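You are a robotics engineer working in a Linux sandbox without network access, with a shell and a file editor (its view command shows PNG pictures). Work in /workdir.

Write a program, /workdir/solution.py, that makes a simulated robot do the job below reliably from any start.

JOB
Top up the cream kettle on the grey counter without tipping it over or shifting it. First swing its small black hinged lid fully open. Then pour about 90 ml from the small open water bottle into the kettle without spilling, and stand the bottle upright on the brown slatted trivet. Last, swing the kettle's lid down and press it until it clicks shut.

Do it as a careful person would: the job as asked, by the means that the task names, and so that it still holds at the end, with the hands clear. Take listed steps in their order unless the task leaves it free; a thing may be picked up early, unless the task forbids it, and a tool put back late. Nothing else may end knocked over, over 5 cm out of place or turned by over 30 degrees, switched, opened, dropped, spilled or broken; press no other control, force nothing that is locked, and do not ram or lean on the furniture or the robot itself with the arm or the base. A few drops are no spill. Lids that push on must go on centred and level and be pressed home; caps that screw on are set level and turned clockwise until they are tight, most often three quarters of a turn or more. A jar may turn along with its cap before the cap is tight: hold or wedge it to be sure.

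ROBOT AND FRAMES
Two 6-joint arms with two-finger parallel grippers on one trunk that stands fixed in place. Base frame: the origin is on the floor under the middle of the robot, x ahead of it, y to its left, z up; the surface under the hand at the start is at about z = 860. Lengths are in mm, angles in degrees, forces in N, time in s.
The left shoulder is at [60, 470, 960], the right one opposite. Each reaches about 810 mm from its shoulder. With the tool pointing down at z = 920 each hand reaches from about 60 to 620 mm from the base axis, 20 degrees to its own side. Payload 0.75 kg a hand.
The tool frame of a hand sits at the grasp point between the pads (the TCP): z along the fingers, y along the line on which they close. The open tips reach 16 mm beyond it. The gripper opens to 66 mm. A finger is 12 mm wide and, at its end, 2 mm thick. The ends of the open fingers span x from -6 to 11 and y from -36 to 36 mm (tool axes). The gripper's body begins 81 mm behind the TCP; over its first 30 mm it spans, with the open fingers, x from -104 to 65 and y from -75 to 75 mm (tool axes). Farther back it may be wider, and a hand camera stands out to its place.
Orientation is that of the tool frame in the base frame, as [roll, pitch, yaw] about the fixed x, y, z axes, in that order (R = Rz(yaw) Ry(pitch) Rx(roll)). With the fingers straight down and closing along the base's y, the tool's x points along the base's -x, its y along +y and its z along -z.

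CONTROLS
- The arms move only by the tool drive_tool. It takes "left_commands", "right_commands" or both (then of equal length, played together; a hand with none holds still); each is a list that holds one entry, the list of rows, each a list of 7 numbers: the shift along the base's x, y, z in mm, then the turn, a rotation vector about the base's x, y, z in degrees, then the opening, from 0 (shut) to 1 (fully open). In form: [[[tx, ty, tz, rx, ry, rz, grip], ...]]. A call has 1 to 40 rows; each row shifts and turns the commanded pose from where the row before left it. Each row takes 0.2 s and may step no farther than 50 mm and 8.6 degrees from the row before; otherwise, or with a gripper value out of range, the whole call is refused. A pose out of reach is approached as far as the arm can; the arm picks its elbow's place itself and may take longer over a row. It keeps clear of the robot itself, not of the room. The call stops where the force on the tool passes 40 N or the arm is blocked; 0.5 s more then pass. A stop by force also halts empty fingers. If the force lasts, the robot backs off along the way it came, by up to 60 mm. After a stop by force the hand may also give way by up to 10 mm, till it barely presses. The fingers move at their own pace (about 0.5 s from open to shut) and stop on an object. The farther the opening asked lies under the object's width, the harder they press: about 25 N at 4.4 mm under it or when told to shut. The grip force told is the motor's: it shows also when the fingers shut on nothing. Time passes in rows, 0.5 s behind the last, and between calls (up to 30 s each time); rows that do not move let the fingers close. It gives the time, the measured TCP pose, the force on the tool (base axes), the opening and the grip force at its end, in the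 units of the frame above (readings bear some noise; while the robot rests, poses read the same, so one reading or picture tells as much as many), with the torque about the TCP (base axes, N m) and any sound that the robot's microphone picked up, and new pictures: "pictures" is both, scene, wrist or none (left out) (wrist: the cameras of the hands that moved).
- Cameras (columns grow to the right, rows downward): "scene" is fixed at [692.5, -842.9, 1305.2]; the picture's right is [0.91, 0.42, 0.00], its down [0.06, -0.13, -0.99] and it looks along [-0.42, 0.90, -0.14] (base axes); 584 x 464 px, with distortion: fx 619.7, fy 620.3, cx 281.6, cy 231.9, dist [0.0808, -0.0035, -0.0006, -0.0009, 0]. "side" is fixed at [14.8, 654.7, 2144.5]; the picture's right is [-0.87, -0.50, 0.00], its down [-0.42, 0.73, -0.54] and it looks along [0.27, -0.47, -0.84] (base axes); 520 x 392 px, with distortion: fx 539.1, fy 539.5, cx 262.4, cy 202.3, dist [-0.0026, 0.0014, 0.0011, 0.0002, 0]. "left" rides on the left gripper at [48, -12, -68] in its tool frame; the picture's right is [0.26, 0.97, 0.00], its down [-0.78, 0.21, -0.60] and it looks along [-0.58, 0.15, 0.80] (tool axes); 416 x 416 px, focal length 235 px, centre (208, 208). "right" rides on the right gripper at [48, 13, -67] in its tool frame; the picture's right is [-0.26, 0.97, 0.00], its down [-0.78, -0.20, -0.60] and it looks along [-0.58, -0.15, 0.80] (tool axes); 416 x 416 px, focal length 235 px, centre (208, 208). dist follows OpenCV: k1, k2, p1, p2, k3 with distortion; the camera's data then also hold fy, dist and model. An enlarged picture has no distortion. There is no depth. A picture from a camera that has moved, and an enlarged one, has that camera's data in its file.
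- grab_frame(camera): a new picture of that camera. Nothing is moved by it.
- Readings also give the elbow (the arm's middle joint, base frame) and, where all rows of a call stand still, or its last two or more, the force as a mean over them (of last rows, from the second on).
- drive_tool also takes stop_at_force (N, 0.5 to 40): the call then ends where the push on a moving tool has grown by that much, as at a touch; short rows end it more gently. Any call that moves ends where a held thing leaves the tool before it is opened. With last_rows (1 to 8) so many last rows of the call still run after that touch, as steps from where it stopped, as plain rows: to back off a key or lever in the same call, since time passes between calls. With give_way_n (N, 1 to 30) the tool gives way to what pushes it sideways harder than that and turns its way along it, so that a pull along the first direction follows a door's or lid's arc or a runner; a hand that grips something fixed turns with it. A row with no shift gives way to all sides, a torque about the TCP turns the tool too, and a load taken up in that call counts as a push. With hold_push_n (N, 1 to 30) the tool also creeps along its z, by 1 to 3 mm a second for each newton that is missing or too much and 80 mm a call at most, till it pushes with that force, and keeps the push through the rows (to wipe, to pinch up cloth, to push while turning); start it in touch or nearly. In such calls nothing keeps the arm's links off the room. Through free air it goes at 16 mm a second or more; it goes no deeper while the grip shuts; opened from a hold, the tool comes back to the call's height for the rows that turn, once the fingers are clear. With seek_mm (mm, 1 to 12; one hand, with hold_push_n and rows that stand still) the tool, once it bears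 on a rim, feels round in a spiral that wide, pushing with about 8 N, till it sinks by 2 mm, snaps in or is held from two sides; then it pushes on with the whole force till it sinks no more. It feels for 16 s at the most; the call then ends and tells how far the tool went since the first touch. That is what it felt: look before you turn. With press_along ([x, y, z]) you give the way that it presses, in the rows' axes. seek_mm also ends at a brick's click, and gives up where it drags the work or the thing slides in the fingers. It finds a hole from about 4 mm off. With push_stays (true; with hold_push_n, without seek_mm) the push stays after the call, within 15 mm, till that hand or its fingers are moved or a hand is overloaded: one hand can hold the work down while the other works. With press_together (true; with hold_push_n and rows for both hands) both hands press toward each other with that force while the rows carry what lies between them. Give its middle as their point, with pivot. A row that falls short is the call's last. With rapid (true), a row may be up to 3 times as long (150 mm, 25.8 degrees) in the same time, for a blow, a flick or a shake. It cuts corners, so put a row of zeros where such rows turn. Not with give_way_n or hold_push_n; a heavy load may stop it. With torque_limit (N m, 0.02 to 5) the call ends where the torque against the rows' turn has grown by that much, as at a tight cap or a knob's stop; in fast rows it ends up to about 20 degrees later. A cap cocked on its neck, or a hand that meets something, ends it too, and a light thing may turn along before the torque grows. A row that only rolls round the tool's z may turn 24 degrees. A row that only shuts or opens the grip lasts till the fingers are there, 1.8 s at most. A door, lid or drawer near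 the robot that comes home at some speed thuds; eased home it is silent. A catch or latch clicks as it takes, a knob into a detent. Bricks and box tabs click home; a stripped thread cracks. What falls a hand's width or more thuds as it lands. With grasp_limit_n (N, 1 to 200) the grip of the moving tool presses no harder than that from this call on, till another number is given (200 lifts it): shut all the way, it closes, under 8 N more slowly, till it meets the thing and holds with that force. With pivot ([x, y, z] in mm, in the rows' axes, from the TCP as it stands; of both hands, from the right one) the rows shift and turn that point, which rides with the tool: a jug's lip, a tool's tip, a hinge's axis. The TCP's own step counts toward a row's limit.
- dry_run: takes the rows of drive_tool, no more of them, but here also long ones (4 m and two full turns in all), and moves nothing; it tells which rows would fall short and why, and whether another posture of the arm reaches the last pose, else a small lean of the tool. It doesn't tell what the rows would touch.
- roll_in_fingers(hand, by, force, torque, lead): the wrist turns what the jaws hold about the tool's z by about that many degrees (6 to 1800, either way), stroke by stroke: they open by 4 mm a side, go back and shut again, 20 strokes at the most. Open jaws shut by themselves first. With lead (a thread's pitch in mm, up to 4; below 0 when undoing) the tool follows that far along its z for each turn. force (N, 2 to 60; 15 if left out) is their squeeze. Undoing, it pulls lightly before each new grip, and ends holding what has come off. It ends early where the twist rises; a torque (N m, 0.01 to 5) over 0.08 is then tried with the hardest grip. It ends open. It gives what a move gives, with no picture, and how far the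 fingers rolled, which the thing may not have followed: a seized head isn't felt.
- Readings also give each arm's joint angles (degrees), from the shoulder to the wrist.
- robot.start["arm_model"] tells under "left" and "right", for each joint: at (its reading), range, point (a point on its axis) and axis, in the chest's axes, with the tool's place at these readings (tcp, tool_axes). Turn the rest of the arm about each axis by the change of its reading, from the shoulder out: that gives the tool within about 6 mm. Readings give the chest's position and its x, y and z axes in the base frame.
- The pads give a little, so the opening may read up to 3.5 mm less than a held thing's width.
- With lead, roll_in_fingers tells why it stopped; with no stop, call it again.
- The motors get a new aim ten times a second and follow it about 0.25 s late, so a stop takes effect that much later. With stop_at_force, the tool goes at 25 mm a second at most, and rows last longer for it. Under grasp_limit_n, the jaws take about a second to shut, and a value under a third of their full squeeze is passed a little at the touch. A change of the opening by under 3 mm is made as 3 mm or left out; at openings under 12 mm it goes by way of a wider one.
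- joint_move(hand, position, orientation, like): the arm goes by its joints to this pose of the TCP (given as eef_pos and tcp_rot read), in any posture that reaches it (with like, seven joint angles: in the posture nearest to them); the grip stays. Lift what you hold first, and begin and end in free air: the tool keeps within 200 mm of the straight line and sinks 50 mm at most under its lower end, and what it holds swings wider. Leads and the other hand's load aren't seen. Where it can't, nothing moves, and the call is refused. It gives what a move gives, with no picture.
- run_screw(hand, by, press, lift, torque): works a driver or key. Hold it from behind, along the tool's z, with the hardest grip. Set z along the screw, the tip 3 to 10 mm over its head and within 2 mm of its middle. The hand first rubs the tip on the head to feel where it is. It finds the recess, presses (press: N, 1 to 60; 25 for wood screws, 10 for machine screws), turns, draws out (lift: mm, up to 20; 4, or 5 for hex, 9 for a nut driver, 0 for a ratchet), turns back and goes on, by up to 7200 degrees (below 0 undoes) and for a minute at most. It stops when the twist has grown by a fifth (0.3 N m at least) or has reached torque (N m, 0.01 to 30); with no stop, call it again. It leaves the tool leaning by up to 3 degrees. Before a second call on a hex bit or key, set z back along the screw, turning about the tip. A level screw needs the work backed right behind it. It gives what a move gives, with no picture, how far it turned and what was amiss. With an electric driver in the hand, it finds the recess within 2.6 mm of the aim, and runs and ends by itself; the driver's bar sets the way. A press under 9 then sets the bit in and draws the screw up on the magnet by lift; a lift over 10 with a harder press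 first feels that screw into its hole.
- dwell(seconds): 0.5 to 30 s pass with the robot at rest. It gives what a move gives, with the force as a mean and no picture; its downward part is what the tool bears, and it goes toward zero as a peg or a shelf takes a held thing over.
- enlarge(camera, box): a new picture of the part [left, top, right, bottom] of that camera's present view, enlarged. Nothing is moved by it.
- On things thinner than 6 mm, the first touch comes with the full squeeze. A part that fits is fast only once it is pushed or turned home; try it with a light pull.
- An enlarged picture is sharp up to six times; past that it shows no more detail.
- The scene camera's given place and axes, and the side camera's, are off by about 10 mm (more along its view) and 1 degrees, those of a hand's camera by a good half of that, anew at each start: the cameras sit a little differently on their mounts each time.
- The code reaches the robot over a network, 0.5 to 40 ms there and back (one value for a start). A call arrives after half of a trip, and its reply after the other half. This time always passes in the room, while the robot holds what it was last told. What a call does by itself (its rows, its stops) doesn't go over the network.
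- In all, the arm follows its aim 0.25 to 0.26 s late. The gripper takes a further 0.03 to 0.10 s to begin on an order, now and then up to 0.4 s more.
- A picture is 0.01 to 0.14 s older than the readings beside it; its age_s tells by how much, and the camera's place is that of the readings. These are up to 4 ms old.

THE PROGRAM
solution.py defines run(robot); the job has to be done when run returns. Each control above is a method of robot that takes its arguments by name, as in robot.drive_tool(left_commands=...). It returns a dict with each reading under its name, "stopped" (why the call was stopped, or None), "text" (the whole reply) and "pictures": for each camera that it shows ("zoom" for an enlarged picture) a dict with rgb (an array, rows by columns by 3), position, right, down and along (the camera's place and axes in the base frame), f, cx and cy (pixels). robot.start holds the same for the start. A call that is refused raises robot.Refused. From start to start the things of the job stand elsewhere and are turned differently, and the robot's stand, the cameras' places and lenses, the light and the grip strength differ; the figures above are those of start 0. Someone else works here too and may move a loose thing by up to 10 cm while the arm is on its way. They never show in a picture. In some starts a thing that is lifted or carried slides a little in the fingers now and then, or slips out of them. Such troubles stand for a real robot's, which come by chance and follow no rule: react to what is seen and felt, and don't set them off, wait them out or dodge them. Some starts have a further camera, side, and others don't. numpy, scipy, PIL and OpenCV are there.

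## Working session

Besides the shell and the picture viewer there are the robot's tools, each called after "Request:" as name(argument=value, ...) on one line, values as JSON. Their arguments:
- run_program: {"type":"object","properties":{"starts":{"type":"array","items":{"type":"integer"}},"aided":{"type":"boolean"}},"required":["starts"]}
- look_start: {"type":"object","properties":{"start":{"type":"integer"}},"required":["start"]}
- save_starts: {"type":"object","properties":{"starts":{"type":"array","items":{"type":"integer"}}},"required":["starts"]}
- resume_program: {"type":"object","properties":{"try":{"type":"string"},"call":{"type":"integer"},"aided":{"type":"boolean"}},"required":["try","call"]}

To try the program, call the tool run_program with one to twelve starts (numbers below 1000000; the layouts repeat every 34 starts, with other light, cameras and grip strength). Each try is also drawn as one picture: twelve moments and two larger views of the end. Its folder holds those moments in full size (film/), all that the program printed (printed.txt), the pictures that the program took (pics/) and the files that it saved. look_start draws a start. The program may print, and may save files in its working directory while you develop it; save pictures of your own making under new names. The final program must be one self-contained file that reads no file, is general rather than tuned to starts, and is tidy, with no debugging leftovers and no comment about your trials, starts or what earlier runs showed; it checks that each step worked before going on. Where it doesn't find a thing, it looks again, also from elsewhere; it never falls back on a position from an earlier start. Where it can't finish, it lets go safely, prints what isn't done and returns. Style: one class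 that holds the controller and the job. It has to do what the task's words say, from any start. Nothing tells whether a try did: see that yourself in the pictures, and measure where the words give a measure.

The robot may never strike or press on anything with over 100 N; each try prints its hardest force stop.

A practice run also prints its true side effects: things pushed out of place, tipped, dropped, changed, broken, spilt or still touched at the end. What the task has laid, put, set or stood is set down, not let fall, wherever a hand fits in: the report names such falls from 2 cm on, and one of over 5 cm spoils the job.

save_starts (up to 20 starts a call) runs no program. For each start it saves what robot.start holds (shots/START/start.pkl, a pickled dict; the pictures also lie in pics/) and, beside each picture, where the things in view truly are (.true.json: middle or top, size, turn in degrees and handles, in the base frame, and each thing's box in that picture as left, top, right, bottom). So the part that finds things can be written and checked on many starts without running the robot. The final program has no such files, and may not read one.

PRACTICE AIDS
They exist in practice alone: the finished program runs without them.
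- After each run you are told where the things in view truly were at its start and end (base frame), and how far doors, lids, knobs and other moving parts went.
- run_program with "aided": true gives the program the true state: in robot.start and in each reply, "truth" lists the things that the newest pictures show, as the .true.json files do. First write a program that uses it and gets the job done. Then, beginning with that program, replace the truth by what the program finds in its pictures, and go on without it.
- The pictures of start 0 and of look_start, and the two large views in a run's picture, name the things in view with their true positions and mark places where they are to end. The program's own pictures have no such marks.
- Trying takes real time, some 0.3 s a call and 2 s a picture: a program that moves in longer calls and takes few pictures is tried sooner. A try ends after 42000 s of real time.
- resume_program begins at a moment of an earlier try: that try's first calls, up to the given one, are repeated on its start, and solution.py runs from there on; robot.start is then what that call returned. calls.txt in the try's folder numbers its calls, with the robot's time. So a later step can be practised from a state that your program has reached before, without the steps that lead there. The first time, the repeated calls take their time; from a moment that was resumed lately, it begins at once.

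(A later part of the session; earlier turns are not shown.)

```bash
cd /workdir; cat src/40_see.py src/45_find.py
```

```text
    # ------------------------------------------------------------ seeing and calibrating

    def camera_pose(self, hand, q, load, values):
        """The camera's axes and place for motor angles q, under calibration values (..., 14)."""
        yielding = np.concatenate([0 * values[..., :1], values[..., 6:11]], -1) * load
        p, R = forward(self.shoulder[hand], q + values[..., :6] + yielding)[:2]
        axes, eye = self.mount[hand]
        skew, tips = from_rotvec(values[..., 11:]), vec(PAD_X, 0, 10)
        return R @ skew @ axes, p + apply(R, tips + apply(skew, eye - tips))

    def make_view(self, hand, picture):
        q = self.motor_angles(hand)
        view = {"hand": hand, "q": q, "load": gravity_load(q, self.payload(hand)), "picture": picture, "rgb": picture["rgb"],
                "f": picture["f"], "centre": vec(picture["cx"], picture["cy"]), "images": feature_images(picture["rgb"]),
                "blurred": {}, "free": np.ones(picture["rgb"].shape[:2], np.float32)}
        axes, eye = self.mount[hand]
        y = self.reading[hand + "_opening"] / 2
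        for side in (1, -1):
            corners = np.array([(x, side * (y + out), z) for x, out, z in (
                (-4, -1.5, 18), (9.5, -1.5, 18), (9.5, 4, 18), (-25, 2, -45), (-25, 30, -45), (24, 2, -45), (24, 30, -45))])
            hull = cv2.convexHull(np.round(pixels(view, (corners - eye) @ axes)).astype(np.int32))
            cv2.fillConvexPoly(view["free"], hull, 0.0)
        return self.place_view(view)

    def place_view(self, view):
        hand = view["hand"]
        view["axes"], view["eye"] = self.camera_pose(hand, view["q"], view["load"], self.calibration[hand])
        return view

    def snapshot(self, hand, target=None, radius=None):
        """A new view from a hand; with a target, enlarged to a ball of that radius round it."""
        if target is not None:
            size, f, centre = self.lens[hand]
            q = self.motor_angles(hand)
            axes, eye = self.camera_pose(hand, q, gravity_load(q, self.payload(hand)), self.calibration[hand])
            X = (target - eye) @ axes
            half = max(f * radius * np.linalg.norm(X) / max(X[2], 1.0) ** 2, size / 12)
            if half < 0.42 * size:
                middle = np.clip(X[:2] / X[2] * f + centre, half, size - half)
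                box = [int(round(v)) for v in np.r_[middle - half, middle + half]]
                return self.make_view(hand, self.call("enlarge", camera=hand, box=box)["pictures"]["zoom"])
        return self.make_view(hand, self.call("grab_frame", camera=hand)["pictures"][hand])

    def calibrate_mount(self, hand, pictures):
        """Finds where the camera truly sits on the hand from the open fingers in its pictures."""
        blend = dict(pictures[0], rgb=np.mean([picture["rgb"] for picture in pictures], 0))
        view = self.make_view(hand, blend)
        view["free"][:] = 1
        axes, eye = self.mount[hand]
        R, t = axes.T, -axes.T @ eye
        X, _, normal, kind = outline_in_view(view, finger_outline, R, t)
        steps = np.arange(-20, 21, 2)
        shifts = np.stack(grid(steps, steps, steps), -1)
        images = [cv2.GaussianBlur(image, (0, 0), 1.5) for image in view["images"]]
        score = np.tanh(edge_strength(images, pixels(view, X[:, None] + shifts), normal, kind, 3.0) / 30).mean(0)
        fit = fit_outline(view, finger_outline, R, t + shifts[score.argmax()], (6, 5, 4, 3, 2, 2), vec(0, 0, 10), (0.4, 8))
        if fit is None or fit["quality"] < 0.6:
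            return False
        self.mount[hand] = (fit["R"].T, -fit["R"].T @ fit["t"])
        return True

    def thing_model(self, thing):
        """Outline model and middle of the kettle or the bottle."""
        if thing == "kettle":
            return partial(kettle_outline, lid=self.lid), 160 * UP
        return bottle_outline, 130 * UP

    def match(self, view, thing, R, t, doubt, slack=3.0):
        """Fits a thing that is expected at the base-frame pose R, t, give or take doubt mm and slack degrees."""
        model, middle = self.thing_model(thing)
        R, t = view["axes"].T @ R, to_camera(view, t)
        centre = R @ middle + t
        scale = view["f"] / max(centre[2], 40.0)
        steps = np.linspace(-doubt, doubt, 2 * int(np.clip(doubt * scale / 2, 2, 12)) + 1)
        depths = steps[::len(steps) // 2] * 0.5 if centre[2] < 250 else [0.0]
        shifts = np.stack(grid(steps, steps, depths), -1) @ swing(UP, centre).T
        width = max((steps[1] - steps[0]) * scale, 2.0)
        t = t + shifts[outline_scores(view, model, R, t, shifts, width).argmax()]
        wide = min(2.5 * width, 12.0)
        fit = fit_outline(view, model, R, t, (wide, wide, 0.7 * wide, 4, 3, 3, 2, 2), middle, (slack, max(doubt, 20)))
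        return fit if fit and fit["quality"] > 0.5 and fit["support"] > (22 if centre[2] < 200 else 40) else None

    def search(self, view, thing, low, high):
        """Looks for a standing thing all over a rectangle of the counter."""
        plain = partial(kettle_outline, lid=None, fittings=False) if thing == "kettle" else bottle_outline
        axes, found = view["axes"], []
        calibrated = sum(s["view"]["hand"] == view["hand"] for s in self.sightings) > 2
        steps, extra = np.arange(-30, 31, 5.0), 0 if calibrated else 60
        shifts = np.stack(grid(steps, steps, [0] if calibrated else [-36, -18, 0, 18, 36]), -1)
        for x, y in zip(*grid(*(np.arange(a - extra, b + extra + 30, 60) for a, b in zip(low, high)))):
            t = to_camera(view, vec(x, y, COUNTER_Z))
            scores = outline_scores(view, plain, axes.T, t, shifts @ axes, 7 * view["f"] / np.linalg.norm(t))
            found.append((scores.max(), axes.T, t + shifts[scores.argmax()] @ axes))
        fits = []
        for score, R, t in sorted(found, key=lambda entry: -entry[0])[:5]:
            rough = score > 1.5 and fit_outline(view, plain, R, t, (7, 7, 5, 4, 3), 130 * UP)
            if rough:
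                R, t = self.seen_pose(view, rough)
                for yaw in self.likely_yaws(view, R, t) if thing == "kettle" else [0.0]:
                    fit = self.match(view, thing, R @ turn(2, yaw), t, 5, 4.0)
                    if fit and (axes @ fit["R"])[2, 2] > 0.975 and abs(self.seen_pose(view, fit)[1][2] - COUNTER_Z) < 20 + extra:
                        fits.append(fit)
        return max(fits, key=lambda fit: fit["support"] * fit["quality"], default=None)

    def likely_yaws(self, view, R, t):
        """The three turns about its axis that suit the picture best, for a kettle at the pose R, t."""
        model, yaws, t = self.thing_model("kettle")[0], np.arange(0, 360, 6.0), to_camera(view, t)
        scores = np.array([outline_scores(view, model, view["axes"].T @ R @ turn(2, yaw), t, np.zeros((1, 3)),
                                          4 * view["f"] / np.linalg.norm(t))[0] for yaw in yaws])
        peaks = (scores >= np.roll(scores, 1)) & (scores >= np.roll(scores, -1))
        return yaws[np.argsort(-scores * peaks)[:3]]

    def search_trivet(self, view):
        """Matches the trivet's slats to the counter as seen from above; returns a score and its place."""
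        pixel = 3.0
        xs, ys = np.arange(100, 780, pixel), np.arange(-200, 700, pixel)
        P = np.stack(grid(xs, ys, [COUNTER_Z + TRIVET_TOP]), -1).reshape(len(xs), len(ys), 3)
        X = to_camera(view, P)
        uv = pixels(view, X)
        free = in_picture(view, uv) & (X[..., 2] > 0)
        hidden = self.sight_gap(view["hand"], view["eye"], P[::4, ::4], loaded=True) < 8
        free &= ~np.kron(hidden, np.ones((4, 4), bool))[:len(xs), :len(ys)]
        if not free.any():
            return 0.0, None
        rgb = sample(np.asarray(view["rgb"], np.float32), uv)
        brown = (rgb[..., 0] - rgb[..., 2]) / (rgb[..., 0] + rgb[..., 2] + 30)
        brown = np.clip(brown - np.median(brown[free]), -0.05, 0.25).astype(np.float32) * free
        brown += self.random.normal(0, 0.01, brown.shape).astype(np.float32)
        best = (0.0, None)
        for yaw in np.arange(0, 180, 4.0):
            pattern = trivet_pattern(yaw, pixel)
            scores = cv2.matchTemplate(brown, pattern, cv2.TM_CCOEFF_NORMED)
            i, j = np.unravel_index(scores.argmax(), scores.shape)
            if scores[i, j] > best[0]:
                best = (scores[i, j], vec(xs[i + len(pattern) // 2], ys[j + len(pattern) // 2], yaw))
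        return best

    @staticmethod
    def seen_pose(view, fit):
        return view["axes"] @ fit["R"], view["axes"] @ fit["t"] + view["eye"]

    def sighting_error(self, sighting, values, place):
        """Seen less expected pose of a standing thing, for stacked calibration values and places."""
        view, fit = sighting["view"], sighting["fit"]
        axes, eye = self.camera_pose(view["hand"], view["q"], view["load"], values)
        R = transpose(axes) @ turn(2, place[:, 2])
        middle = apply(transpose(axes), np.c_[place[:, :2], np.full(len(place), COUNTER_Z)] + fit["middle"] - eye)
        twist = (np.radians(to_rotvec(fit["R"] @ transpose(R))) if sighting["thing"] == "kettle"
                 else np.cross(R[..., 2], fit["R"][:, 2]))
        return np.c_[twist, fit["R"] @ fit["middle"] + fit["t"] - middle]

    def record(self, view, thing, fit, moved):
        """Adds a sighting of a standing thing, at a new place if it may have moved, and adjusts all estimates."""
        earlier = [s["place"] for s in self.sightings if s["thing"] == thing]
        if moved or not earlier:
            R, t = self.seen_pose(view, fit)
            self.places.append(np.r_[(R @ fit["middle"] + t)[:2], heading(R[:, 0]) if thing == "kettle" else 0.0])
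        centre = fit["R"] @ fit["middle"] + fit["t"]
        wobble = np.vstack([np.eye(3), np.cross(np.eye(3), centre + HAND_LENGTH * UP).T]) * math.radians(0.15)
        noise = wobble @ wobble.T + np.diag([math.radians(0.25) ** 2] * 3 + [0.7 ** 2] * 3)
        weight = np.linalg.inv(np.linalg.inv(fit["information"] + 1e-6 * np.eye(6)) + noise)
        self.sightings.append({"view": {key: view[key] for key in ("hand", "q", "load")}, "thing": thing, "fit": fit,
                               "weight": weight, "place": len(self.places) - 1 if moved or not earlier else earlier[-1]})
        self.adjust()
        self.place_view(view)
        setattr(self, thing, self.places[self.sightings[-1]["place"]])

    def adjust(self):
        """Robust least squares over all sightings for both arms' calibration and the things' places."""
        spread = np.r_[0.8, 0.8, 1.0, 3.0, 2.0, 3.0, 0.08, 0.12, 0.5, 0.6, 1.5, 0.3, 0.3, 0.3]
        prior = np.r_[spread ** -2, spread ** -2, np.zeros(3 * len(self.places))]
        x = np.concatenate([self.calibration[hand] for hand in HANDS] + self.places)
        for round_ in range(6):
            H, g = np.diag(prior + 1e-4), -prior * x
            for sighting in self.sightings:
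                columns = np.r_[14 * HANDS.index(sighting["view"]["hand"]) + np.arange(14),
                                28 + 3 * sighting["place"] + np.arange(3)]
                trials = x[columns] + np.vstack([np.zeros(17), 1e-3 * np.eye(17)])
                errors = self.sighting_error(sighting, trials[:, :14], trials[:, 14:])
                J = (errors[1:] - errors[0]).T / 1e-3
                sighting["misfit"] = errors[0] @ sighting["weight"] @ errors[0]
                W = sighting["weight"] / (1 + sighting["misfit"] / (400 if round_ < 2 else 20))
                H[np.ix_(columns, columns)] += J.T @ W @ J
                g[columns] -= J.T @ W @ errors[0]
            x = x + np.linalg.solve(H, g)
        self.calibration = {hand: x[14 * i:14 * i + 14] for i, hand in enumerate(HANDS)}
        self.places = list(x[28:].reshape(-1, 3))
        for thing in ("kettle", "bottle"):
            latest = [s["place"] for s in self.sightings if s["thing"] == thing]
            if latest and getattr(self, thing) is not None:
                setattr(self, thing, self.places[latest[-1]])

    # ------------------------------------------------------------ finding the things

    def sight_gap(self, hand, eye, target, skip=(), loaded=False):
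        """By how much the lines from a hand's camera to target miss the things and the other arm."""
        P = (target + 0 * eye)[..., None, :] + (eye - target)[..., None, :] * np.linspace(0.02, 0.9, 26)[:, None]
        return np.minimum(self.obstacle_distance(P, skip + ("room",)), self.arm_distance(OTHER[hand], P, loaded)).min(-1)

    def look_at(self, hand, target, distances, elevations, skip=(), rolls=(-40, 0, 40), liking=None, novelty=1.0):
        """Takes a hand to a new place from which its camera sees target; liking rates the camera's places."""
        distance, elevation, azimuth, roll, branch = grid(distances, elevations, np.arange(0, 360, 12), rolls, (1, -1))
        along = -direction(azimuth, elevation)
        eye = target - distance[:, None] * along
        down = unit(UP - along * along[:, 2:])
        axes, offset = self.mount[hand]
        R = np.stack([np.cross(down, along), down, along], -1) @ turn(2, roll) @ turn(0, -12.0) @ axes.T
        q = self.solve(hand, eye - apply(R, offset), R, branch)
        good = (joint_room(q) > 4) & (np.abs(q[:, 4]) > 12) & (q[:, 2] > 45)
        q, eye = q[good], eye[good]
        if not len(q):
            return False
        merit = (np.minimum(self.sight_gap(hand, eye, target, skip), 60) + (liking(eye) if liking else 0)
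                 - 0.04 * np.abs(q - self.angles(hand)).sum(1))
        if self.visited[hand]:
            weights = vec(1, 1, 1, 0.7, 1, 0.4)
            merit += novelty * 0.6 * np.minimum(cdist(q * weights, self.visited[hand] * weights).min(1), 80)
        order = np.argsort(-merit)[:250]
        for i in order[self.clearance(hand, q[order]) > 38][:3]:
            if self.travel(hand, q[i]):
                self.visited[hand].append(q[i])
                return True
        return False

    def sight(self, view, thing, doubt=15.0, reach=120.0):
        """Finds a standing thing where it was, or up to reach from there; returns its pose as seen."""
        place = getattr(self, thing)
        R, t = self.standing(place)
        fits = [self.match(view, thing, R, t, doubt)]
        if reach and not (fits[0] and fits[0]["quality"] > 0.7):
            fits.append(self.search(view, thing, place[:2] - reach, place[:2] + reach))
        fits = [fit for fit in fits if fit]
        if not fits:
            return None
        fit = max(fits, key=lambda fit: fit["support"] * fit["quality"] * (1.25 if fit is fits[0] else 1))
        R, seen = self.seen_pose(view, fit)
        self.record(view, thing, fit, np.linalg.norm((R @ fit["middle"] + seen - t)[:2]) > doubt + 5)
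        return self.seen_pose(view, fit)

    def locate(self, hand, thing):
        """Looks at a standing thing again, from elsewhere till it is found."""
        for attempt in range(5):
            if self.look_at(hand, self.standing(getattr(self, thing), 120)[1], (300, 380, 480), (25, 40, 55), (thing,)):
                if self.sight(self.snapshot(hand), thing, reach=120 + 60 * attempt):
                    return
        raise Trouble(f"the {thing} is no longer to be seen")

    def scan(self, hand, targets):
        """Views of parts of the counter, from above."""
        for x, y in targets:
            if self.look_at(hand, vec(x, y, COUNTER_Z + 90), (420, 500), (42, 52, 62), rolls=(-15, 0, 15)):
                yield self.snapshot(hand)

    def find_kettle(self, hand):
        """Finds the kettle and calibrates the arm on it; its turn is the one that most views agree on."""
        for view in self.scan(hand, ((490, -150), (560, -250), (450, -50), (500, 100), (500, -150), (420, -280))):
            seen = [(view, self.search(view, "kettle", *WORK_AREA))]
            if not seen[0][1]:
                continue
            t = self.seen_pose(*seen[0])[1]
            for rolls in ((-50, 50), (150, 210), (-60, 0, 60), (130, 180, 230), (-50, 0, 50)):
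                if self.look_at(hand, np.r_[t[:2], COUNTER_Z + 150], (260, 330, 400), (25, 40, 55, 68), rolls=rolls):
                    view = self.snapshot(hand)
                    seen.append((view, self.search(view, "kettle", t[:2] - 30, t[:2] + 30)))
            seen = [(view, fit) for view, fit in seen if fit]
            yaws = np.array([heading(self.seen_pose(view, fit)[0][:, 0]) for view, fit in seen])
            agree = np.abs(wrap(yaws - yaws[:, None])) < 8
            chosen = agree[np.argmax(agree @ [fit["support"] for _, fit in seen])]
            if chosen.sum() >= 3:
                for i in np.flatnonzero(chosen):
                    self.record(seen[i][0], "kettle", seen[i][1], False)
                for i in np.flatnonzero(~chosen):
                    self.sight(self.place_view(seen[i][0]), "kettle", 25, 0)
                return
        raise Trouble("the kettle was not found")

    def calibrate_on(self, hand, thing, count):
        """More views of a thing whose place is known, to calibrate an arm."""
        target = self.standing(getattr(self, thing), 140)[1]
        for rolls in ((0,), (-60, 60), (150, 210), (-50, 0, 50), (130, 180, 230), (-50, 0, 50))[:count]:
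            if self.look_at(hand, target, (280, 360, 450, 560), (20, 32, 45, 60), (thing,), rolls):
                view = self.snapshot(hand)
                known = sum(s["view"]["hand"] == hand for s in self.sightings)
                self.sight(view, thing, 70 if known < 3 else 30, 40)

    def find_bottle(self, hand):
        for view in self.scan(hand, ((500, 150), (520, 0), (520, 330), (400, 100), (600, 150), (500, -120))):
            fit = self.search(view, "bottle", *WORK_AREA)
            if fit and fit["support"] > 60:
                R, t = self.seen_pose(view, fit)
                if self.look_at(hand, t + 130 * UP, (300, 360), (30, 42, 55)):
                    second = self.snapshot(hand)
                    again = self.match(second, "bottle", np.eye(3), np.r_[t[:2], COUNTER_Z], 25)
                    if again and again["quality"] > 0.6:
                        self.record(second, "bottle", again, True)
                        self.record(view, "bottle", fit, False)
                        return
        raise Trouble("the bottle was not found")

    def find_trivet(self, hand):
        targets = ((400, 250), (400, 120), (360, 400), (480, 250), (450, 0))
        for x, y in ([self.trivet[:2]] * 2 if self.trivet is not None else []) + list(targets):
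            if self.look_at(hand, vec(x, y, COUNTER_Z), (380, 460, 560, 660), (35, 48, 60, 72), rolls=(-25, 0, 25), novelty=0.4):
                score, place = self.search_trivet(self.snapshot(hand))
                if score > 0.55:
                    self.trivet = place
                    return
        raise Trouble("the trivet was not found")

    def survey(self):
        for hand in HANDS:
            pictures = [self.robot.start["pictures"][hand]]
            while not self.calibrate_mount(hand, pictures) and len(pictures) < 5:
                self.look_at(hand, vec(420, 0.6 * self.shoulder[hand][1], COUNTER_Z), (420,), (50, 70))
                pictures.append(self.snapshot(hand)["picture"])
        self.find_kettle("right")
        self.park("right")
        self.calibrate_on("left", "kettle", 4)
        self.find_bottle("left")
        self.find_trivet("left")
        self.calibrate_on("left", "bottle", 3)
        self.park("left")

    def close_in(self, hand, thing, grip, away, standoffs):
        """Approaches a grip (point, tool axes, its hold on the point, wrist branch; in the thing's frame)
        and looks from each stand-off. Returns by how much the point lies off its estimate, or None, with
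        the hand drawn back, if the thing isn't seen where it was."""
        point, axes, hold, branch = grip
        planned, shift = getattr(self, thing), 0.0

        def pose_at(distance):
            R, t = self.standing(getattr(self, thing))
            return R @ (point + distance * away - axes @ hold) + t + shift, R @ axes

        first = pose_at(standoffs[0])
        if not self.travel(hand, self.solve(hand, *first, branch), 20):
            return None
        for distance in standoffs:
            self.glide(hand, *pose_at(distance), within=2.0)
            seen = self.sight(self.snapshot(hand), thing, 22 if distance == standoffs[0] else 10, 0)
            change = getattr(self, thing) - planned
            if seen is None or np.linalg.norm(change[:2]) > 25 or abs(wrap(change[2])) > 12:
                self.glide(hand, *first)
                return None
            R, t = self.standing(getattr(self, thing))
            shift = seen[0] @ (point if thing == "kettle" else point[2] * UP) + seen[1] - R @ point - t
        return shift
```

```bash
cd /workdir; cat src/50_lid.py src/60_bottle.py; cat dev/dbg.py dev/x4.py dev/off.py dev/build.sh; cat /tmp/p5.py
```

```text
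    # ------------------------------------------------------------ the lid

    def feasible(self, q):
        """Whether paths of joint angles (..., steps, 6) keep off limits, wrist flips and a stretched arm."""
        with np.errstate(invalid="ignore"):
            return ((joint_room(q).min(-1) > 3) & (np.abs(q[..., 4]).min(-1) > 10) & (q[..., 2].min(-1) > 36)
                    & (np.abs(np.diff(q, axis=-2)).max((-1, -2)) < 45))

    @staticmethod
    def strain(q):
        """A cost for paths that stretch the arm or come near its limits."""
        return (0.8 * np.maximum(80 - q[..., 2].min(-1), 0) + np.maximum(14 - joint_room(q).min(-1), 0)
                + np.maximum(20 - np.abs(q[..., 4]).min(-1), 0))

    def body_gap(self, hand, q, lid=None):
        """The least gap between the things and an arm at q, fingers apart."""
        centres, radii, body = self.spheres(hand, q, LID_GRIP_OPENING)
        return (self.obstacle_distance(centres[..., body:, :], lid=lid) - radii[body:]).min()

    def plan_lever(self, tried):
        R, t = self.standing(self.kettle)
        plans = []
        for hand, azimuth, branch in product(HANDS, range(-180, 180, 5), (1, -1)):
            axes, hold, lever = lever_grip(azimuth)
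            away = unit(UP - 0.5 * axes[:, 2])
            Rs = R @ turn(1, vec(0, 0, 0, 0, 12)) @ axes
            q = self.solve(hand, (KNOB + vec(75, 55, 30, -3, 5)[:, None] * away) @ R.T + t - apply(Rs, hold), Rs, branch)
            if self.feasible(q) and (gap := self.body_gap(hand, q)) > 7:
                cost = (self.strain(q) - lever - min(gap, 20) + 30 * math.sin(math.radians(azimuth)) ** 2
                        + 0.15 * abs(q[3, 4]) + 15 * sum(h == hand and abs(wrap(a - azimuth)) < 15 for h, a in tried))
                plans.append((cost, hand, azimuth, (KNOB, axes, hold, branch), away))
        if not plans:
            raise Trouble("no hand can get at the lid's knob")
        return min(plans, key=lambda plan: plan[0])[1:]

    def pinch_knob(self, hand):
        return 11 < self.set_opening(hand, 0) < 28

    def leave_knob(self, hand, away, distance=70.0):
        self.relax(hand)
        self.set_opening(hand, LID_GRIP_OPENING)
        self.glide(hand, self.pose(hand)[0] + distance * self.standing(self.kettle)[0] @ away)
        self.set_opening(hand, FULL_OPENING)

    def unlatch(self, tried):
        """Prises the lid off its catch. A plain pull would tip the light kettle, so the fingers pinch the
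        knob, bear on the lid behind it and lever it up."""
        hand, azimuth, grip, away = self.plan_lever(tried)
        tried.append((hand, azimuth))
        self.park(OTHER[hand])
        shift = self.close_in(hand, "kettle", grip, away, (75, 35))
        if shift is None:
            return hand
        (R, t), (_, axes, hold, _) = self.standing(self.kettle), grip
        p = R @ (KNOB - axes @ hold) + t + shift
        self.set_opening(hand, LID_GRIP_OPENING)
        self.glide(hand, p + 12 * UP, R @ axes, within=1.5)
        self.follow(hand, self.line(hand, p - 4 * UP, R @ axes, 4), 5, learn=False)
        if self.pinch_knob(hand):
            p, start = self.pose(hand)
            knob = first = p + start @ hold
            lowest = knob[2]
            for step in range(1, 13):
                turned = from_rotvec(1.2 * vec(step - 1, step)[:, None] * R[:, 1]) @ start
                before, q = self.solve(hand, np.r_[first[:2], knob[2]] - turned @ hold, turned)
                force = vec(-min(0.4 * step, 1.2), 0, np.interp(step, (4, 12), (-2, 2)))
                if joint_room(q) < -4 or self.bear(hand, q, q - before, np.r_[R @ force, min(0.15 * step, 0.6) * R[:, 1]]):
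                    break
                p, now = self.pose(hand)
                knob = p + now @ hold
                lowest = min(lowest, knob[2])
                if knob[2] > lowest + 3:
                    self.relax(hand)
                    self.glide(hand, p + 4 * UP, from_rotvec(2 * R[:, 1]) @ now)
                    break
        self.leave_knob(hand, away)
        return hand

    def plan_swing(self, start, end, tried):
        """A pinch on the knob that can take the lid from one angle to another. The pads stay square to
        the lid, and the tool may pivot about them on the way."""
        R, t = self.standing(self.kettle)
        s = np.linspace(0, 1, 9)
        angles = start + s * (end - start)
        azimuth, first, last, branch = grid(np.arange(0, 360, 10), np.arange(-80, 81, 10), np.arange(-80, 81, 10), (1, -1))
        axes, knob = knob_grip(angles, azimuth[:, None], first[:, None] + s * (last - first)[:, None])
        away = unit(0.5 * lid_pose(angles[::8])[0][..., 2] - axes[:, ::8, :, 2])
        steps = np.r_[0, 0, np.arange(9), 8]
        P = (knob - apply(axes, KNOB_HOLD))[:, steps]
        P[:, :2] += vec(70, 35)[:, None] * away[:, :1]
        P[:, -1] += 40 * away[:, 1]
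        plans = []
        for hand in HANDS:
            q = self.solve(hand, P @ R.T + t, R @ axes[:, steps], branch[:, None])
            cost = (self.strain(q) + 0.4 * np.maximum(np.maximum(np.abs(first), np.abs(last)) - 50, 0)
                    + 0.05 * np.abs(last - first) + 0.5 * np.clip(first, -10, 60)
                    + 0.02 * np.abs(np.diff(q, axis=1)).sum((1, 2)))
            for h, a in tried:
                cost += 15 * (h == hand) * (np.abs(wrap(azimuth - a)) < 25)
            good = np.flatnonzero(self.feasible(q))
            for i in good[np.argsort(cost[good])][:600]:
                if all(self.body_gap(hand, q[i, k], angles[steps[k]]) > 12
                       and self.clearance(hand, q[i, k], LID_GRIP_OPENING, skip=("lid", "arm")) > 5 for k in (2, 10, 0, 11, 4, 6, 8)):
                    plans.append((cost[i], hand, azimuth[i], (first[i], last[i]), branch[i], away[i]))
                    break
        if not plans:
            raise Trouble("no hand can swing the lid")
        return min(plans, key=lambda plan: plan[0])[1:]

    def swing_lid(self, end, tried):
        """Takes the lid by its knob to the angle end; down on its catch, it is pressed home as well."""
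        start = self.lid
        hand, azimuth, leans, branch, away = self.plan_swing(start, end, tried)
        tried.append((hand, azimuth))
        self.park(OTHER[hand])
        axes, knob = knob_grip(np.linspace(start, end, 28), azimuth, np.linspace(*leans, 28))
        shift = self.close_in(hand, "kettle", (knob[0], axes[0], KNOB_HOLD, branch), away[0], (70, 35))
        if shift is None:
            return hand
        R, t = self.standing(self.kettle)
        P, axes = (knob - apply(axes, KNOB_HOLD)) @ R.T + t + shift, R @ axes
        self.set_opening(hand, LID_GRIP_OPENING)
        self.glide(hand, P[0] + 10 * R @ away[0], axes[0], within=1.5)
        self.glide(hand, P[0], axes[0], 5, within=1.5)
        path = self.solve(hand, P, axes)
        if joint_room(path).min() < -4 or not self.pinch_knob(hand) or self.follow(hand, path[1:], 6, learn=False):
            self.leave_knob(hand, away[0])
            return hand
        self.lid = float(np.clip(end, 0, LID_OPEN))
        if end < start:
            self.press_home(hand)
        self.leave_knob(hand, away[1], 40)
        return hand

    def press_home(self, hand):
        """Presses down on the pinched knob, harder step by step, till the catch clicks."""
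        level, R = self.pose(hand)
        for force in range(3, 28, 3):
            if "click" in self.heard:
                return
            p = np.r_[level[:2], self.pose(hand)[0][2]]
            before, q = self.solve(hand, p - vec(0, 1.5)[:, None] * UP, R)
            if self.bear(hand, q, q - before, vec(0, 0, -force, 0, 0, 0)):
                return

    def measure_lid(self, hand):
        """Reads the lid's angle from an enlarged picture taken from beside the hinge's axis."""
        for attempt in range(4):
            R, t = self.standing(self.kettle)
            if self.look_at(hand, t + 190 * UP, (260, 330, 420), (18, 28), ("kettle",), novelty=0.3 * attempt,
                            liking=lambda eye: 25 * np.abs(unit(eye - t) @ R[:, 1]) - 10 * unit(eye - t) @ R[:, 0]):
                view = self.snapshot(hand, t + 160 * UP, 200)
                expected, self.lid = self.lid, None
                seen = self.sight(view, "kettle")
                self.lid = expected
                if seen:
                    score, angle = lid_in_view(view, view["axes"].T @ seen[0], to_camera(view, seen[1]))
                    if score > 0.3:
                        return angle
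        raise Trouble("the lid can't be made out")

    def open_lid(self):
        levers, swings = [], []
        hand = "right"
        for _ in range(8):
            if self.lid == 0:
                hand = self.unlatch(levers)
            else:
                hand = self.swing_lid(LID_OPEN + 1 + len(swings), swings)
            angle = self.measure_lid(hand)
            self.lid = LID_OPEN if angle > 70 else LID_AJAR if angle > LID_AJAR / 2 else 0.0
            if self.lid == LID_OPEN:
                return self.park(hand)
        raise Trouble("the lid would not open")

    def close_lid(self):
        swings = []
        for _ in range(5):
            self.heard = ""
            hand = self.swing_lid(LID_AJAR - 1, swings)
            clicked = "click" in self.heard
            angle = self.measure_lid(hand)
            self.lid = LID_OPEN if angle > 70 else 0.0 if clicked or angle < LID_AJAR / 4 else LID_AJAR
            if self.lid == 0:
                return self.park(hand)
        raise Trouble("the lid would not click shut")

    # ------------------------------------------------------------ handling the bottle

    def holding(self, hand, held, R, t):
        """Joint angles that bring a bottle, held so, to the poses R, t."""
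        R = R @ held[0].T
        return self.solve(hand, t - apply(R, held[1]), R, -1)

    def bottle_pose(self):
        hand, R, t = self.held
        p, axes = self.pose(hand)
        return axes @ R, axes @ t + p

    def plan_stand(self, hand, held, foot):
        """Cost and heading of the best way for a hand to hold a bottle that stands at foot, and to leave it."""
        headings = heading(foot - self.shoulder[hand]) + np.arange(-110, 111, 5.0)
        R = turn(2, headings)[:, None]
        way = np.array([(0, 0, 0), (0, 0, 40), (0, 0, 80), (-55, 0, 80), (-115, 0, 80)])
        q = self.holding(hand, held, R, foot + apply(R, way))
        good = self.feasible(q)
        if not good.any():
            return math.inf, None
        q, headings = q[good], headings[good]
        gap = self.clearance(hand, q, FULL_OPENING, skip=("bottle", "arm", "load")).min(1)
        cost = np.where(gap > 14, self.strain(q) + 0.1 * np.abs(q[:, 0, 3]) + np.maximum(35 - gap, 0), math.inf)
        return cost.min(), headings[cost.argmin()]

    def kettle_opening(self):
        R, t = self.standing(self.kettle)
        return R @ vec(-4, 0, RIM_Z) + t

    def plan_pour(self, hand, held):
        """Cost, azimuth and side of the best way to pour with a hand."""
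        azimuth, side = grid(self.kettle[2] + np.arange(-130, 131, 10), (-120, -105, -90, -75, -60, 60, 75, 90, 105, 120))
        tilts = vec(0, 15, 30, 45, 58, 70, 80, 90, 102)
        q = self.holding(hand, held, *pour_poses(self.kettle_opening(), azimuth[:, None], side[:, None], tilts))
        good = self.feasible(q)
        if not good.any():
            return math.inf, None, None
        q, azimuth, side = q[good], azimuth[good], side[good]
        gap = self.clearance(hand, q, FULL_OPENING, held, skip=("bottle", "arm")).min(1)
        cost = np.where(gap > 8, self.strain(q) + 0.2 * np.abs(np.abs(side) - 90) + 2 * np.maximum(16 - gap, 0)
                        + 0.08 * np.abs(wrap(azimuth - self.kettle[2])) + 0.05 * np.abs(q[:, -1, 3]), math.inf)
        return cost.min(), azimuth[cost.argmin()], side[cost.argmin()]

    def pick(self, hand, pitch):
        """Takes the standing bottle. It barely fits between the fingers, so they go round its neck and
        slide down from there."""
        held = bottle_grip(pitch)
        cost, facing = self.plan_stand(hand, held, self.standing(self.bottle)[1])
        if cost == math.inf:
            return False
        self.park(OTHER[hand])
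        axes = turn(2, facing) @ held[0].T
        shift = self.close_in(hand, "bottle", ((GRIP_HEIGHT + 80) * UP, axes, BOTTLE_HOLD, -1), -direction(facing), (115, 55))
        if shift is None:
            return False
        p = self.standing(self.bottle, GRIP_HEIGHT)[1] + shift - axes @ BOTTLE_HOLD
        self.glide(hand, p + 80 * UP, axes, 10, 1.5)
        self.glide(hand, p + 45 * UP, axes, 10, 1.0)
        self.glide(hand, p, axes, 8)
        if not 52 < self.set_opening(hand, 0, grasp_limit_n=BOTTLE_SQUEEZE) < 64.5:
            self.let_go(hand)
            return False
        now, axes = self.pose(hand)
        upright = turn(2, facing)
        self.held = (hand, axes.T @ upright, BOTTLE_HOLD - (GRIP_HEIGHT + now[2] - p[2]) * axes.T @ UP)
        self.glide(hand, now + CARRY_HEIGHT * UP, speed=8)
        return True

    def let_go(self, hand):
        """Opens the fingers round a standing bottle and leaves it, up to its neck and then back."""
        self.relax(hand)
        self.set_opening(hand, FULL_OPENING, grasp_limit_n=200)
        self.held = None
        p, R = self.pose(hand)
        self.glide(hand, p + 80 * UP, R, 10)
        self.glide(hand, p + 80 * UP - 100 * direction(heading(R[:, 2])), R, 20)

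    def carry(self, foot, facing):
        """Takes the held bottle, upright, to foot, round what is in the way."""
        hand, held = self.held[0], self.held[1:]

        def path_of(a, b):
            places = np.linspace(a, b, int(np.abs((b - a) / (14, 14, 14, 4)).max()) + 3)
            return places, self.holding(hand, held, turn(2, places[:, 3]), places[:, :3])

        def fits(a, b):
            places, q = path_of(a, b)
            if not (joint_room(q).min() > 0 and np.abs(q[:, 4]).min() > 6 and np.abs(np.diff(q, axis=0)).max() < 25):
                return False
            need = np.minimum.reduce([np.full(len(q), 25.0)] + [
                room - 2 + 0.2 * np.abs(places - end).max(1) for end, room in zip(ends, rooms)])
            return (self.clearance(hand, q, FULL_OPENING, skip=("bottle",)) > need).all()

        def sample_via(place, spread):
            via = place + spread * self.random.normal(size=4) * vec(70, 70, 0, 30)
            return via + vec(0, 0, 40 * spread * self.random.exponential(), 0)

        R, t = self.bottle_pose()
        radial = heading(foot - self.shoulder[hand])
        ends = np.array([np.r_[t, radial + wrap(heading(R[:, 0]) - radial)], np.r_[foot, radial + wrap(facing - radial)]])
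        rooms = self.clearance(hand, self.holding(hand, held, turn(2, ends[:, 3]), ends[:, :3]), FULL_OPENING, skip=("bottle",))
        waypoints = self.route(*ends, fits, sample_via)
        if waypoints is None:
            return False
        for a, b in zip([ends[0]] + waypoints, waypoints):
            if self.follow(hand, path_of(a, b)[1], 18, 4):
                return False
        return True

    def put(self, foot, facing):
        """Lowers the held bottle, from above foot, till it stands there, and lets go."""
        hand, held = self.held[0], self.held[1:]
        R = turn(2, facing)
        path = self.holding(hand, held, R, foot + np.linspace(CARRY_HEIGHT, 12, 5)[:, None] * UP)
        self.follow(hand, path, 10)
        self.settle(hand, path[-1], 2.0)
        for height in np.arange(8, -21, -3.0):
            q = self.holding(hand, held, R, foot + height * UP)
            if self.follow(hand, q, 3, learn=False) or height < 3 and self.bottle_pose()[1][2] - foot[2] > height + 4:
                break
        self.bottle = np.r_[self.bottle_pose()[1][:2], 0]
        self.let_go(hand)


import pickle, sys, time, traceback
np.set_printoptions(suppress=True, linewidth=200, precision=1)
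class Dev(KettleJob):
    def __init__(self, robot):
        self.log = []; self.trace = []; self.txt = open('dev.txt', 'w'); self.ncall = 0; self.tag = ''
        super().__init__(robot)
        self.T = {}
        for t in robot.start.get('truth', []): self.T.setdefault(t['name'], t)
        self.K0 = None
    def say(self, *a): print('[%d]' % self.ncall, *[('%.2f' % x if isinstance(x, (float, np.floating)) else x) for x in a], file=self.txt, flush=True)
    def call(self, name, **k):
        self.ncall += 1
        try: r = super().call(name, **k)
        except self.robot.Refused as e:
            self.say('REFUSED', name, str(e)[:150]); raise
        if r['stopped']: self.say('STOP', name, r['stopped'])
        for l in r['text'].splitlines():
            if not l.startswith(('t:', 'left', 'right', 'chest', 'taken', 'stop')) and l.strip(): self.say('TEXT', l[:200]) if 'times;' not in l else 0
        for t in r.get('truth') or []: self.T[t['name']] = t
        return r
    def send(self, hand, commands, *a, **k):
        r = super().send(hand, commands, *a, **k)
        self.trace.append(dict(n=self.ncall, t=self.reading['t'], hand=hand, cmd=self.command[hand].copy(), q=self.motor_angles(hand), pose=self.pose(hand), F=self.reading[hand + '_wrist_force'], T=self.reading[hand + '_wrist_torque'], tag=self.tag, stopped=r, payload=self.payload(hand), op=self.reading[hand + '_opening']))
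        return r
    def make_view(self, hand, picture):
        v = super().make_view(hand, picture)
        self.log.append(dict(n=self.ncall, t=self.reading['t'], pic=picture, view={k: x for k, x in v.items() if k not in ('images', 'free', 'rgb', 'blurred', 'picture')}, mount=self.mount[hand], op=self.reading[hand + '_opening'],
            T={k: self.T.get(k) for k in ('kettle', 'kettle lid', 'small water bottle', 'metal trivet')}, kettle=self.kettle, bottle=self.bottle, trivet=self.trivet, lid=self.lid, held=self.held, tag=self.tag, poses={h: self.pose(h) for h in HANDS}))
        return v
    def true_places(self):
        T = self.T; g = lambda n, f: f(T[n]) if n in T else vec(0, 0, 0)
        return (g('kettle', lambda t: vec(*(np.array(t['centre'][:2]) - 28.5 * direction(t['yaw'])[:2]), t['yaw'])), g('small water bottle', lambda t: vec(*t['centre'][:2], 0)), g('metal trivet', lambda t: vec(*t['centre'][:2], t['yaw'])))
    def state(self, h):
        r = self.reading
        return 'F %s T %s op %.1f gf %.1f' % (r[h + '_wrist_force'], r[h + '_wrist_torque'], r[h + '_opening'], r[h + '_grip_force'])
    def truth(self):
        if 'kettle' not in self.T: return ''
        K = self.true_places()[0]
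        if self.K0 is None: self.K0 = K
        return 'TRUE lid %.1f kshift %s tilt %.0f' % (self.T.get('kettle lid', {}).get('now', -9), K - self.K0, self.T['kettle']['tilt'])
    def save(self): pickle.dump(self.log, open('log.pkl', 'wb')); pickle.dump(self.trace, open('trace.pkl', 'wb'))
    def store(self):
        keys = ('command', 'mount', 'home', 'opening', 'lag_trim', 'calibration', 'sightings', 'places', 'visited', 'kettle', 'bottle', 'trivet', 'lid', 'held', 'K0', 'T', 'ncall', 'shoulder', 'lens')
        pickle.dump({k: getattr(self, k) for k in keys}, open('state%d.pkl' % self.ncall, 'wb')); self.say('STORED')
    @classmethod
    def load(cls, robot, path):
        self = cls.__new__(cls); self.log = []; self.trace = []; self.txt = open('dev.txt', 'w'); self.tag = ''; self.heard = ''
        self.robot = robot; self.reading = dict(robot.start); self.random = np.random.default_rng(0)
        self.lens = {h: (416, 235.0, vec(208, 208)) for h in HANDS}
        self.__dict__.update(pickle.load(open(path, 'rb'))); return self
    def record(self, view, thing, fit, moved):
        R, t = self.seen_pose(view, fit); before = getattr(self, thing); super().record(view, thing, fit, moved)
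        self.say(' rec', view['hand'][0], thing[0], 'q%.2f/%d' % (fit['quality'], fit['support']), 'mis %.0f' % self.sightings[-1]['misfit'], 'pre', '' if before is None else (R @ fit['middle'] + t - self.standing(before, fit['middle'][2])[1]).round(), 'err', getattr(self, thing) - self.true_places()[thing == 'bottle'] if self.T else '', 'MOVED' * bool(moved))
def traced(name, show=lambda self, a, r: r):
    def f(self, *a, **k):
        old, self.tag = self.tag, name if name not in ('sight', 'look_at', 'travel', 'pinch_knob') else self.tag
        try: r = getattr(KettleJob, name)(self, *a, **k)
        finally: self.tag = old
        s = show(self, a, r)
        if s is not None: self.say(name, *(s if isinstance(s, tuple) else (s,)))
        return r
    if hasattr(KettleJob, name): setattr(Dev, name, f)
traced('sight', lambda s, a, r: 'FAILED' if r is None else None)
traced('look_at', lambda s, a, r: None if r else 'FAILED')
traced('travel', lambda s, a, r: None if r else 'FAILED')
traced('search_trivet', lambda s, a, r: (r[0], r[1] if r[1] is None else r[1] - s.true_places()[2]))
traced('calibrate_mount', lambda s, a, r: None if r else 'FAILED')
traced('close_in', lambda s, a, r: 'NONE' if r is None else r)
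traced('plan_lever', lambda s, a, r: r[:2])
traced('plan_swing', lambda s, a, r: (r[0], r[1], np.array(r[2]), r[3]))
traced('pinch_knob', lambda s, a, r: s.state(a[0]))
traced('measure_lid', lambda s, a, r: (r, s.truth()))
traced('survey', lambda s, a, r: (s.calibration['left'][:6], s.calibration['right'][:6], s.truth()))
for n in ('unlatch', 'swing_lid', 'press_home'): traced(n, lambda s, a, r: None)
traced('plan_stand', lambda s, a, r: None)
traced('plan_pour', lambda s, a, r: None)
for n in ('pick', 'put', 'carry'): traced(n, lambda s, a, r: (r, s.state(s.held[0]) if s.held else ''))
def run(robot):
    d = Dev(robot)
    try:
        d.survey(); d.store(); d.open_lid(); d.store(); d.close_lid()
    except Exception: d.say(traceback.format_exc()[-700:])
    finally: d.save()
"""offline helpers: load solution namespace and logs"""
import pickle, sys, glob, json, os, numpy as np, cv2
np.set_printoptions(suppress=True, linewidth=200, precision=2)
exec(''.join(open(f).read() for f in sorted(glob.glob('/workdir/src/[0-9]*.py'))))
class FakeRobot:
    class Refused(Exception): pass
    def __init__(s, n): s.start = pickle.load(open(f'/workdir/shots/{n}/start.pkl', 'rb'))
def truth_of(n):
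    T = {}
    for f in glob.glob(f'/workdir/shots/{n}/pics/*.true.json'):
        for t in json.load(open(f))['things']: T[t['name']] = t
    return T
def places_of(T):
    return vec(*T['kettle lid']['centre'][:2], T['kettle']['yaw']) if abs(T['kettle lid']['now']) < 1 else vec(*(np.array(T['kettle lid']['pivot']) - 58 * direction(T['kettle']['yaw']))[:2], T['kettle']['yaw']), vec(*T['small water bottle']['centre'][:2], 0), vec(*T['metal trivet']['centre'][:2], T['metal trivet']['yaw'])
def view_of(e):
    v = dict(e['view']); v['rgb'] = e['pic']['rgb']; v['images'] = feature_images(v['rgb']); v['blurred'] = {}; v['free'] = np.ones(v['rgb'].shape[:2], np.float32)
    axes, eye = e['mount']; y = e['op'] / 2
    for side in (1, -1):
        corners = np.array([(x, side * (y + out), z) for x, out, z in ((-4, -1.5, 18), (9.5, -1.5, 18), (9.5, 4, 18), (-25, 2, -45), (-25, 30, -45), (24, 2, -45), (24, 30, -45))])
        cv2.fillConvexPoly(v['free'], cv2.convexHull(np.round(pixels(v, (corners - eye) @ axes)).astype(np.int32)), 0.0)
    return v
def draw(v, model, R, t, s=2, im=None, col=(0, 255, 0), gain=1.0):
    if im is None: im = cv2.resize(np.clip(v['rgb'][..., ::-1] * gain, 0, 255).astype(np.uint8), None, fx=s, fy=s, interpolation=cv2.INTER_CUBIC)
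    X, uv, n, k = outline_in_view(v, model, R, t)
    for p in uv: cv2.circle(im, tuple(int(round(x)) for x in (p * s - .5) * 8), 8, col, -1, cv2.LINE_AA, 3)
    return im
#!/bin/bash
# usage: build.sh [extra dev files...]  (class parts, then run(), then dev overrides)
cd /workdir; cat src/[0-9]*.py "$@" > solution.py; python3 -m py_compile solution.py && rm -rf __pycache__ && wc -l solution.py
exec(open('/workdir/dev/off.py').read()); import time
print([(t,round(water_below(t))) for t in range(60,111,5)],[round(water_below(0,l)) for l in (20,55,100,208)])
for n in range(34):
    d=KettleJob(FakeRobot(n)); d.kettle,d.bottle,d.trivet=places_of(truth_of(n)); d.lid=82; s='%2d'%n; t0=time.time()
    for h in HANDS:
        c=np.array([(d.plan_stand(h,g,d.standing(d.bottle)[1])[0],d.plan_pour(h,g)[0],d.plan_stand(h,g,d.standing(d.trivet,8)[1])[0]) for g in map(bottle_grip,(5,15,25))])
        s+=' '+h[0]+' '+' '.join('/'.join('-' if x>999 else '%d'%x for x in r) for r in c)
    print(s)
print(time.time()-t0)
```

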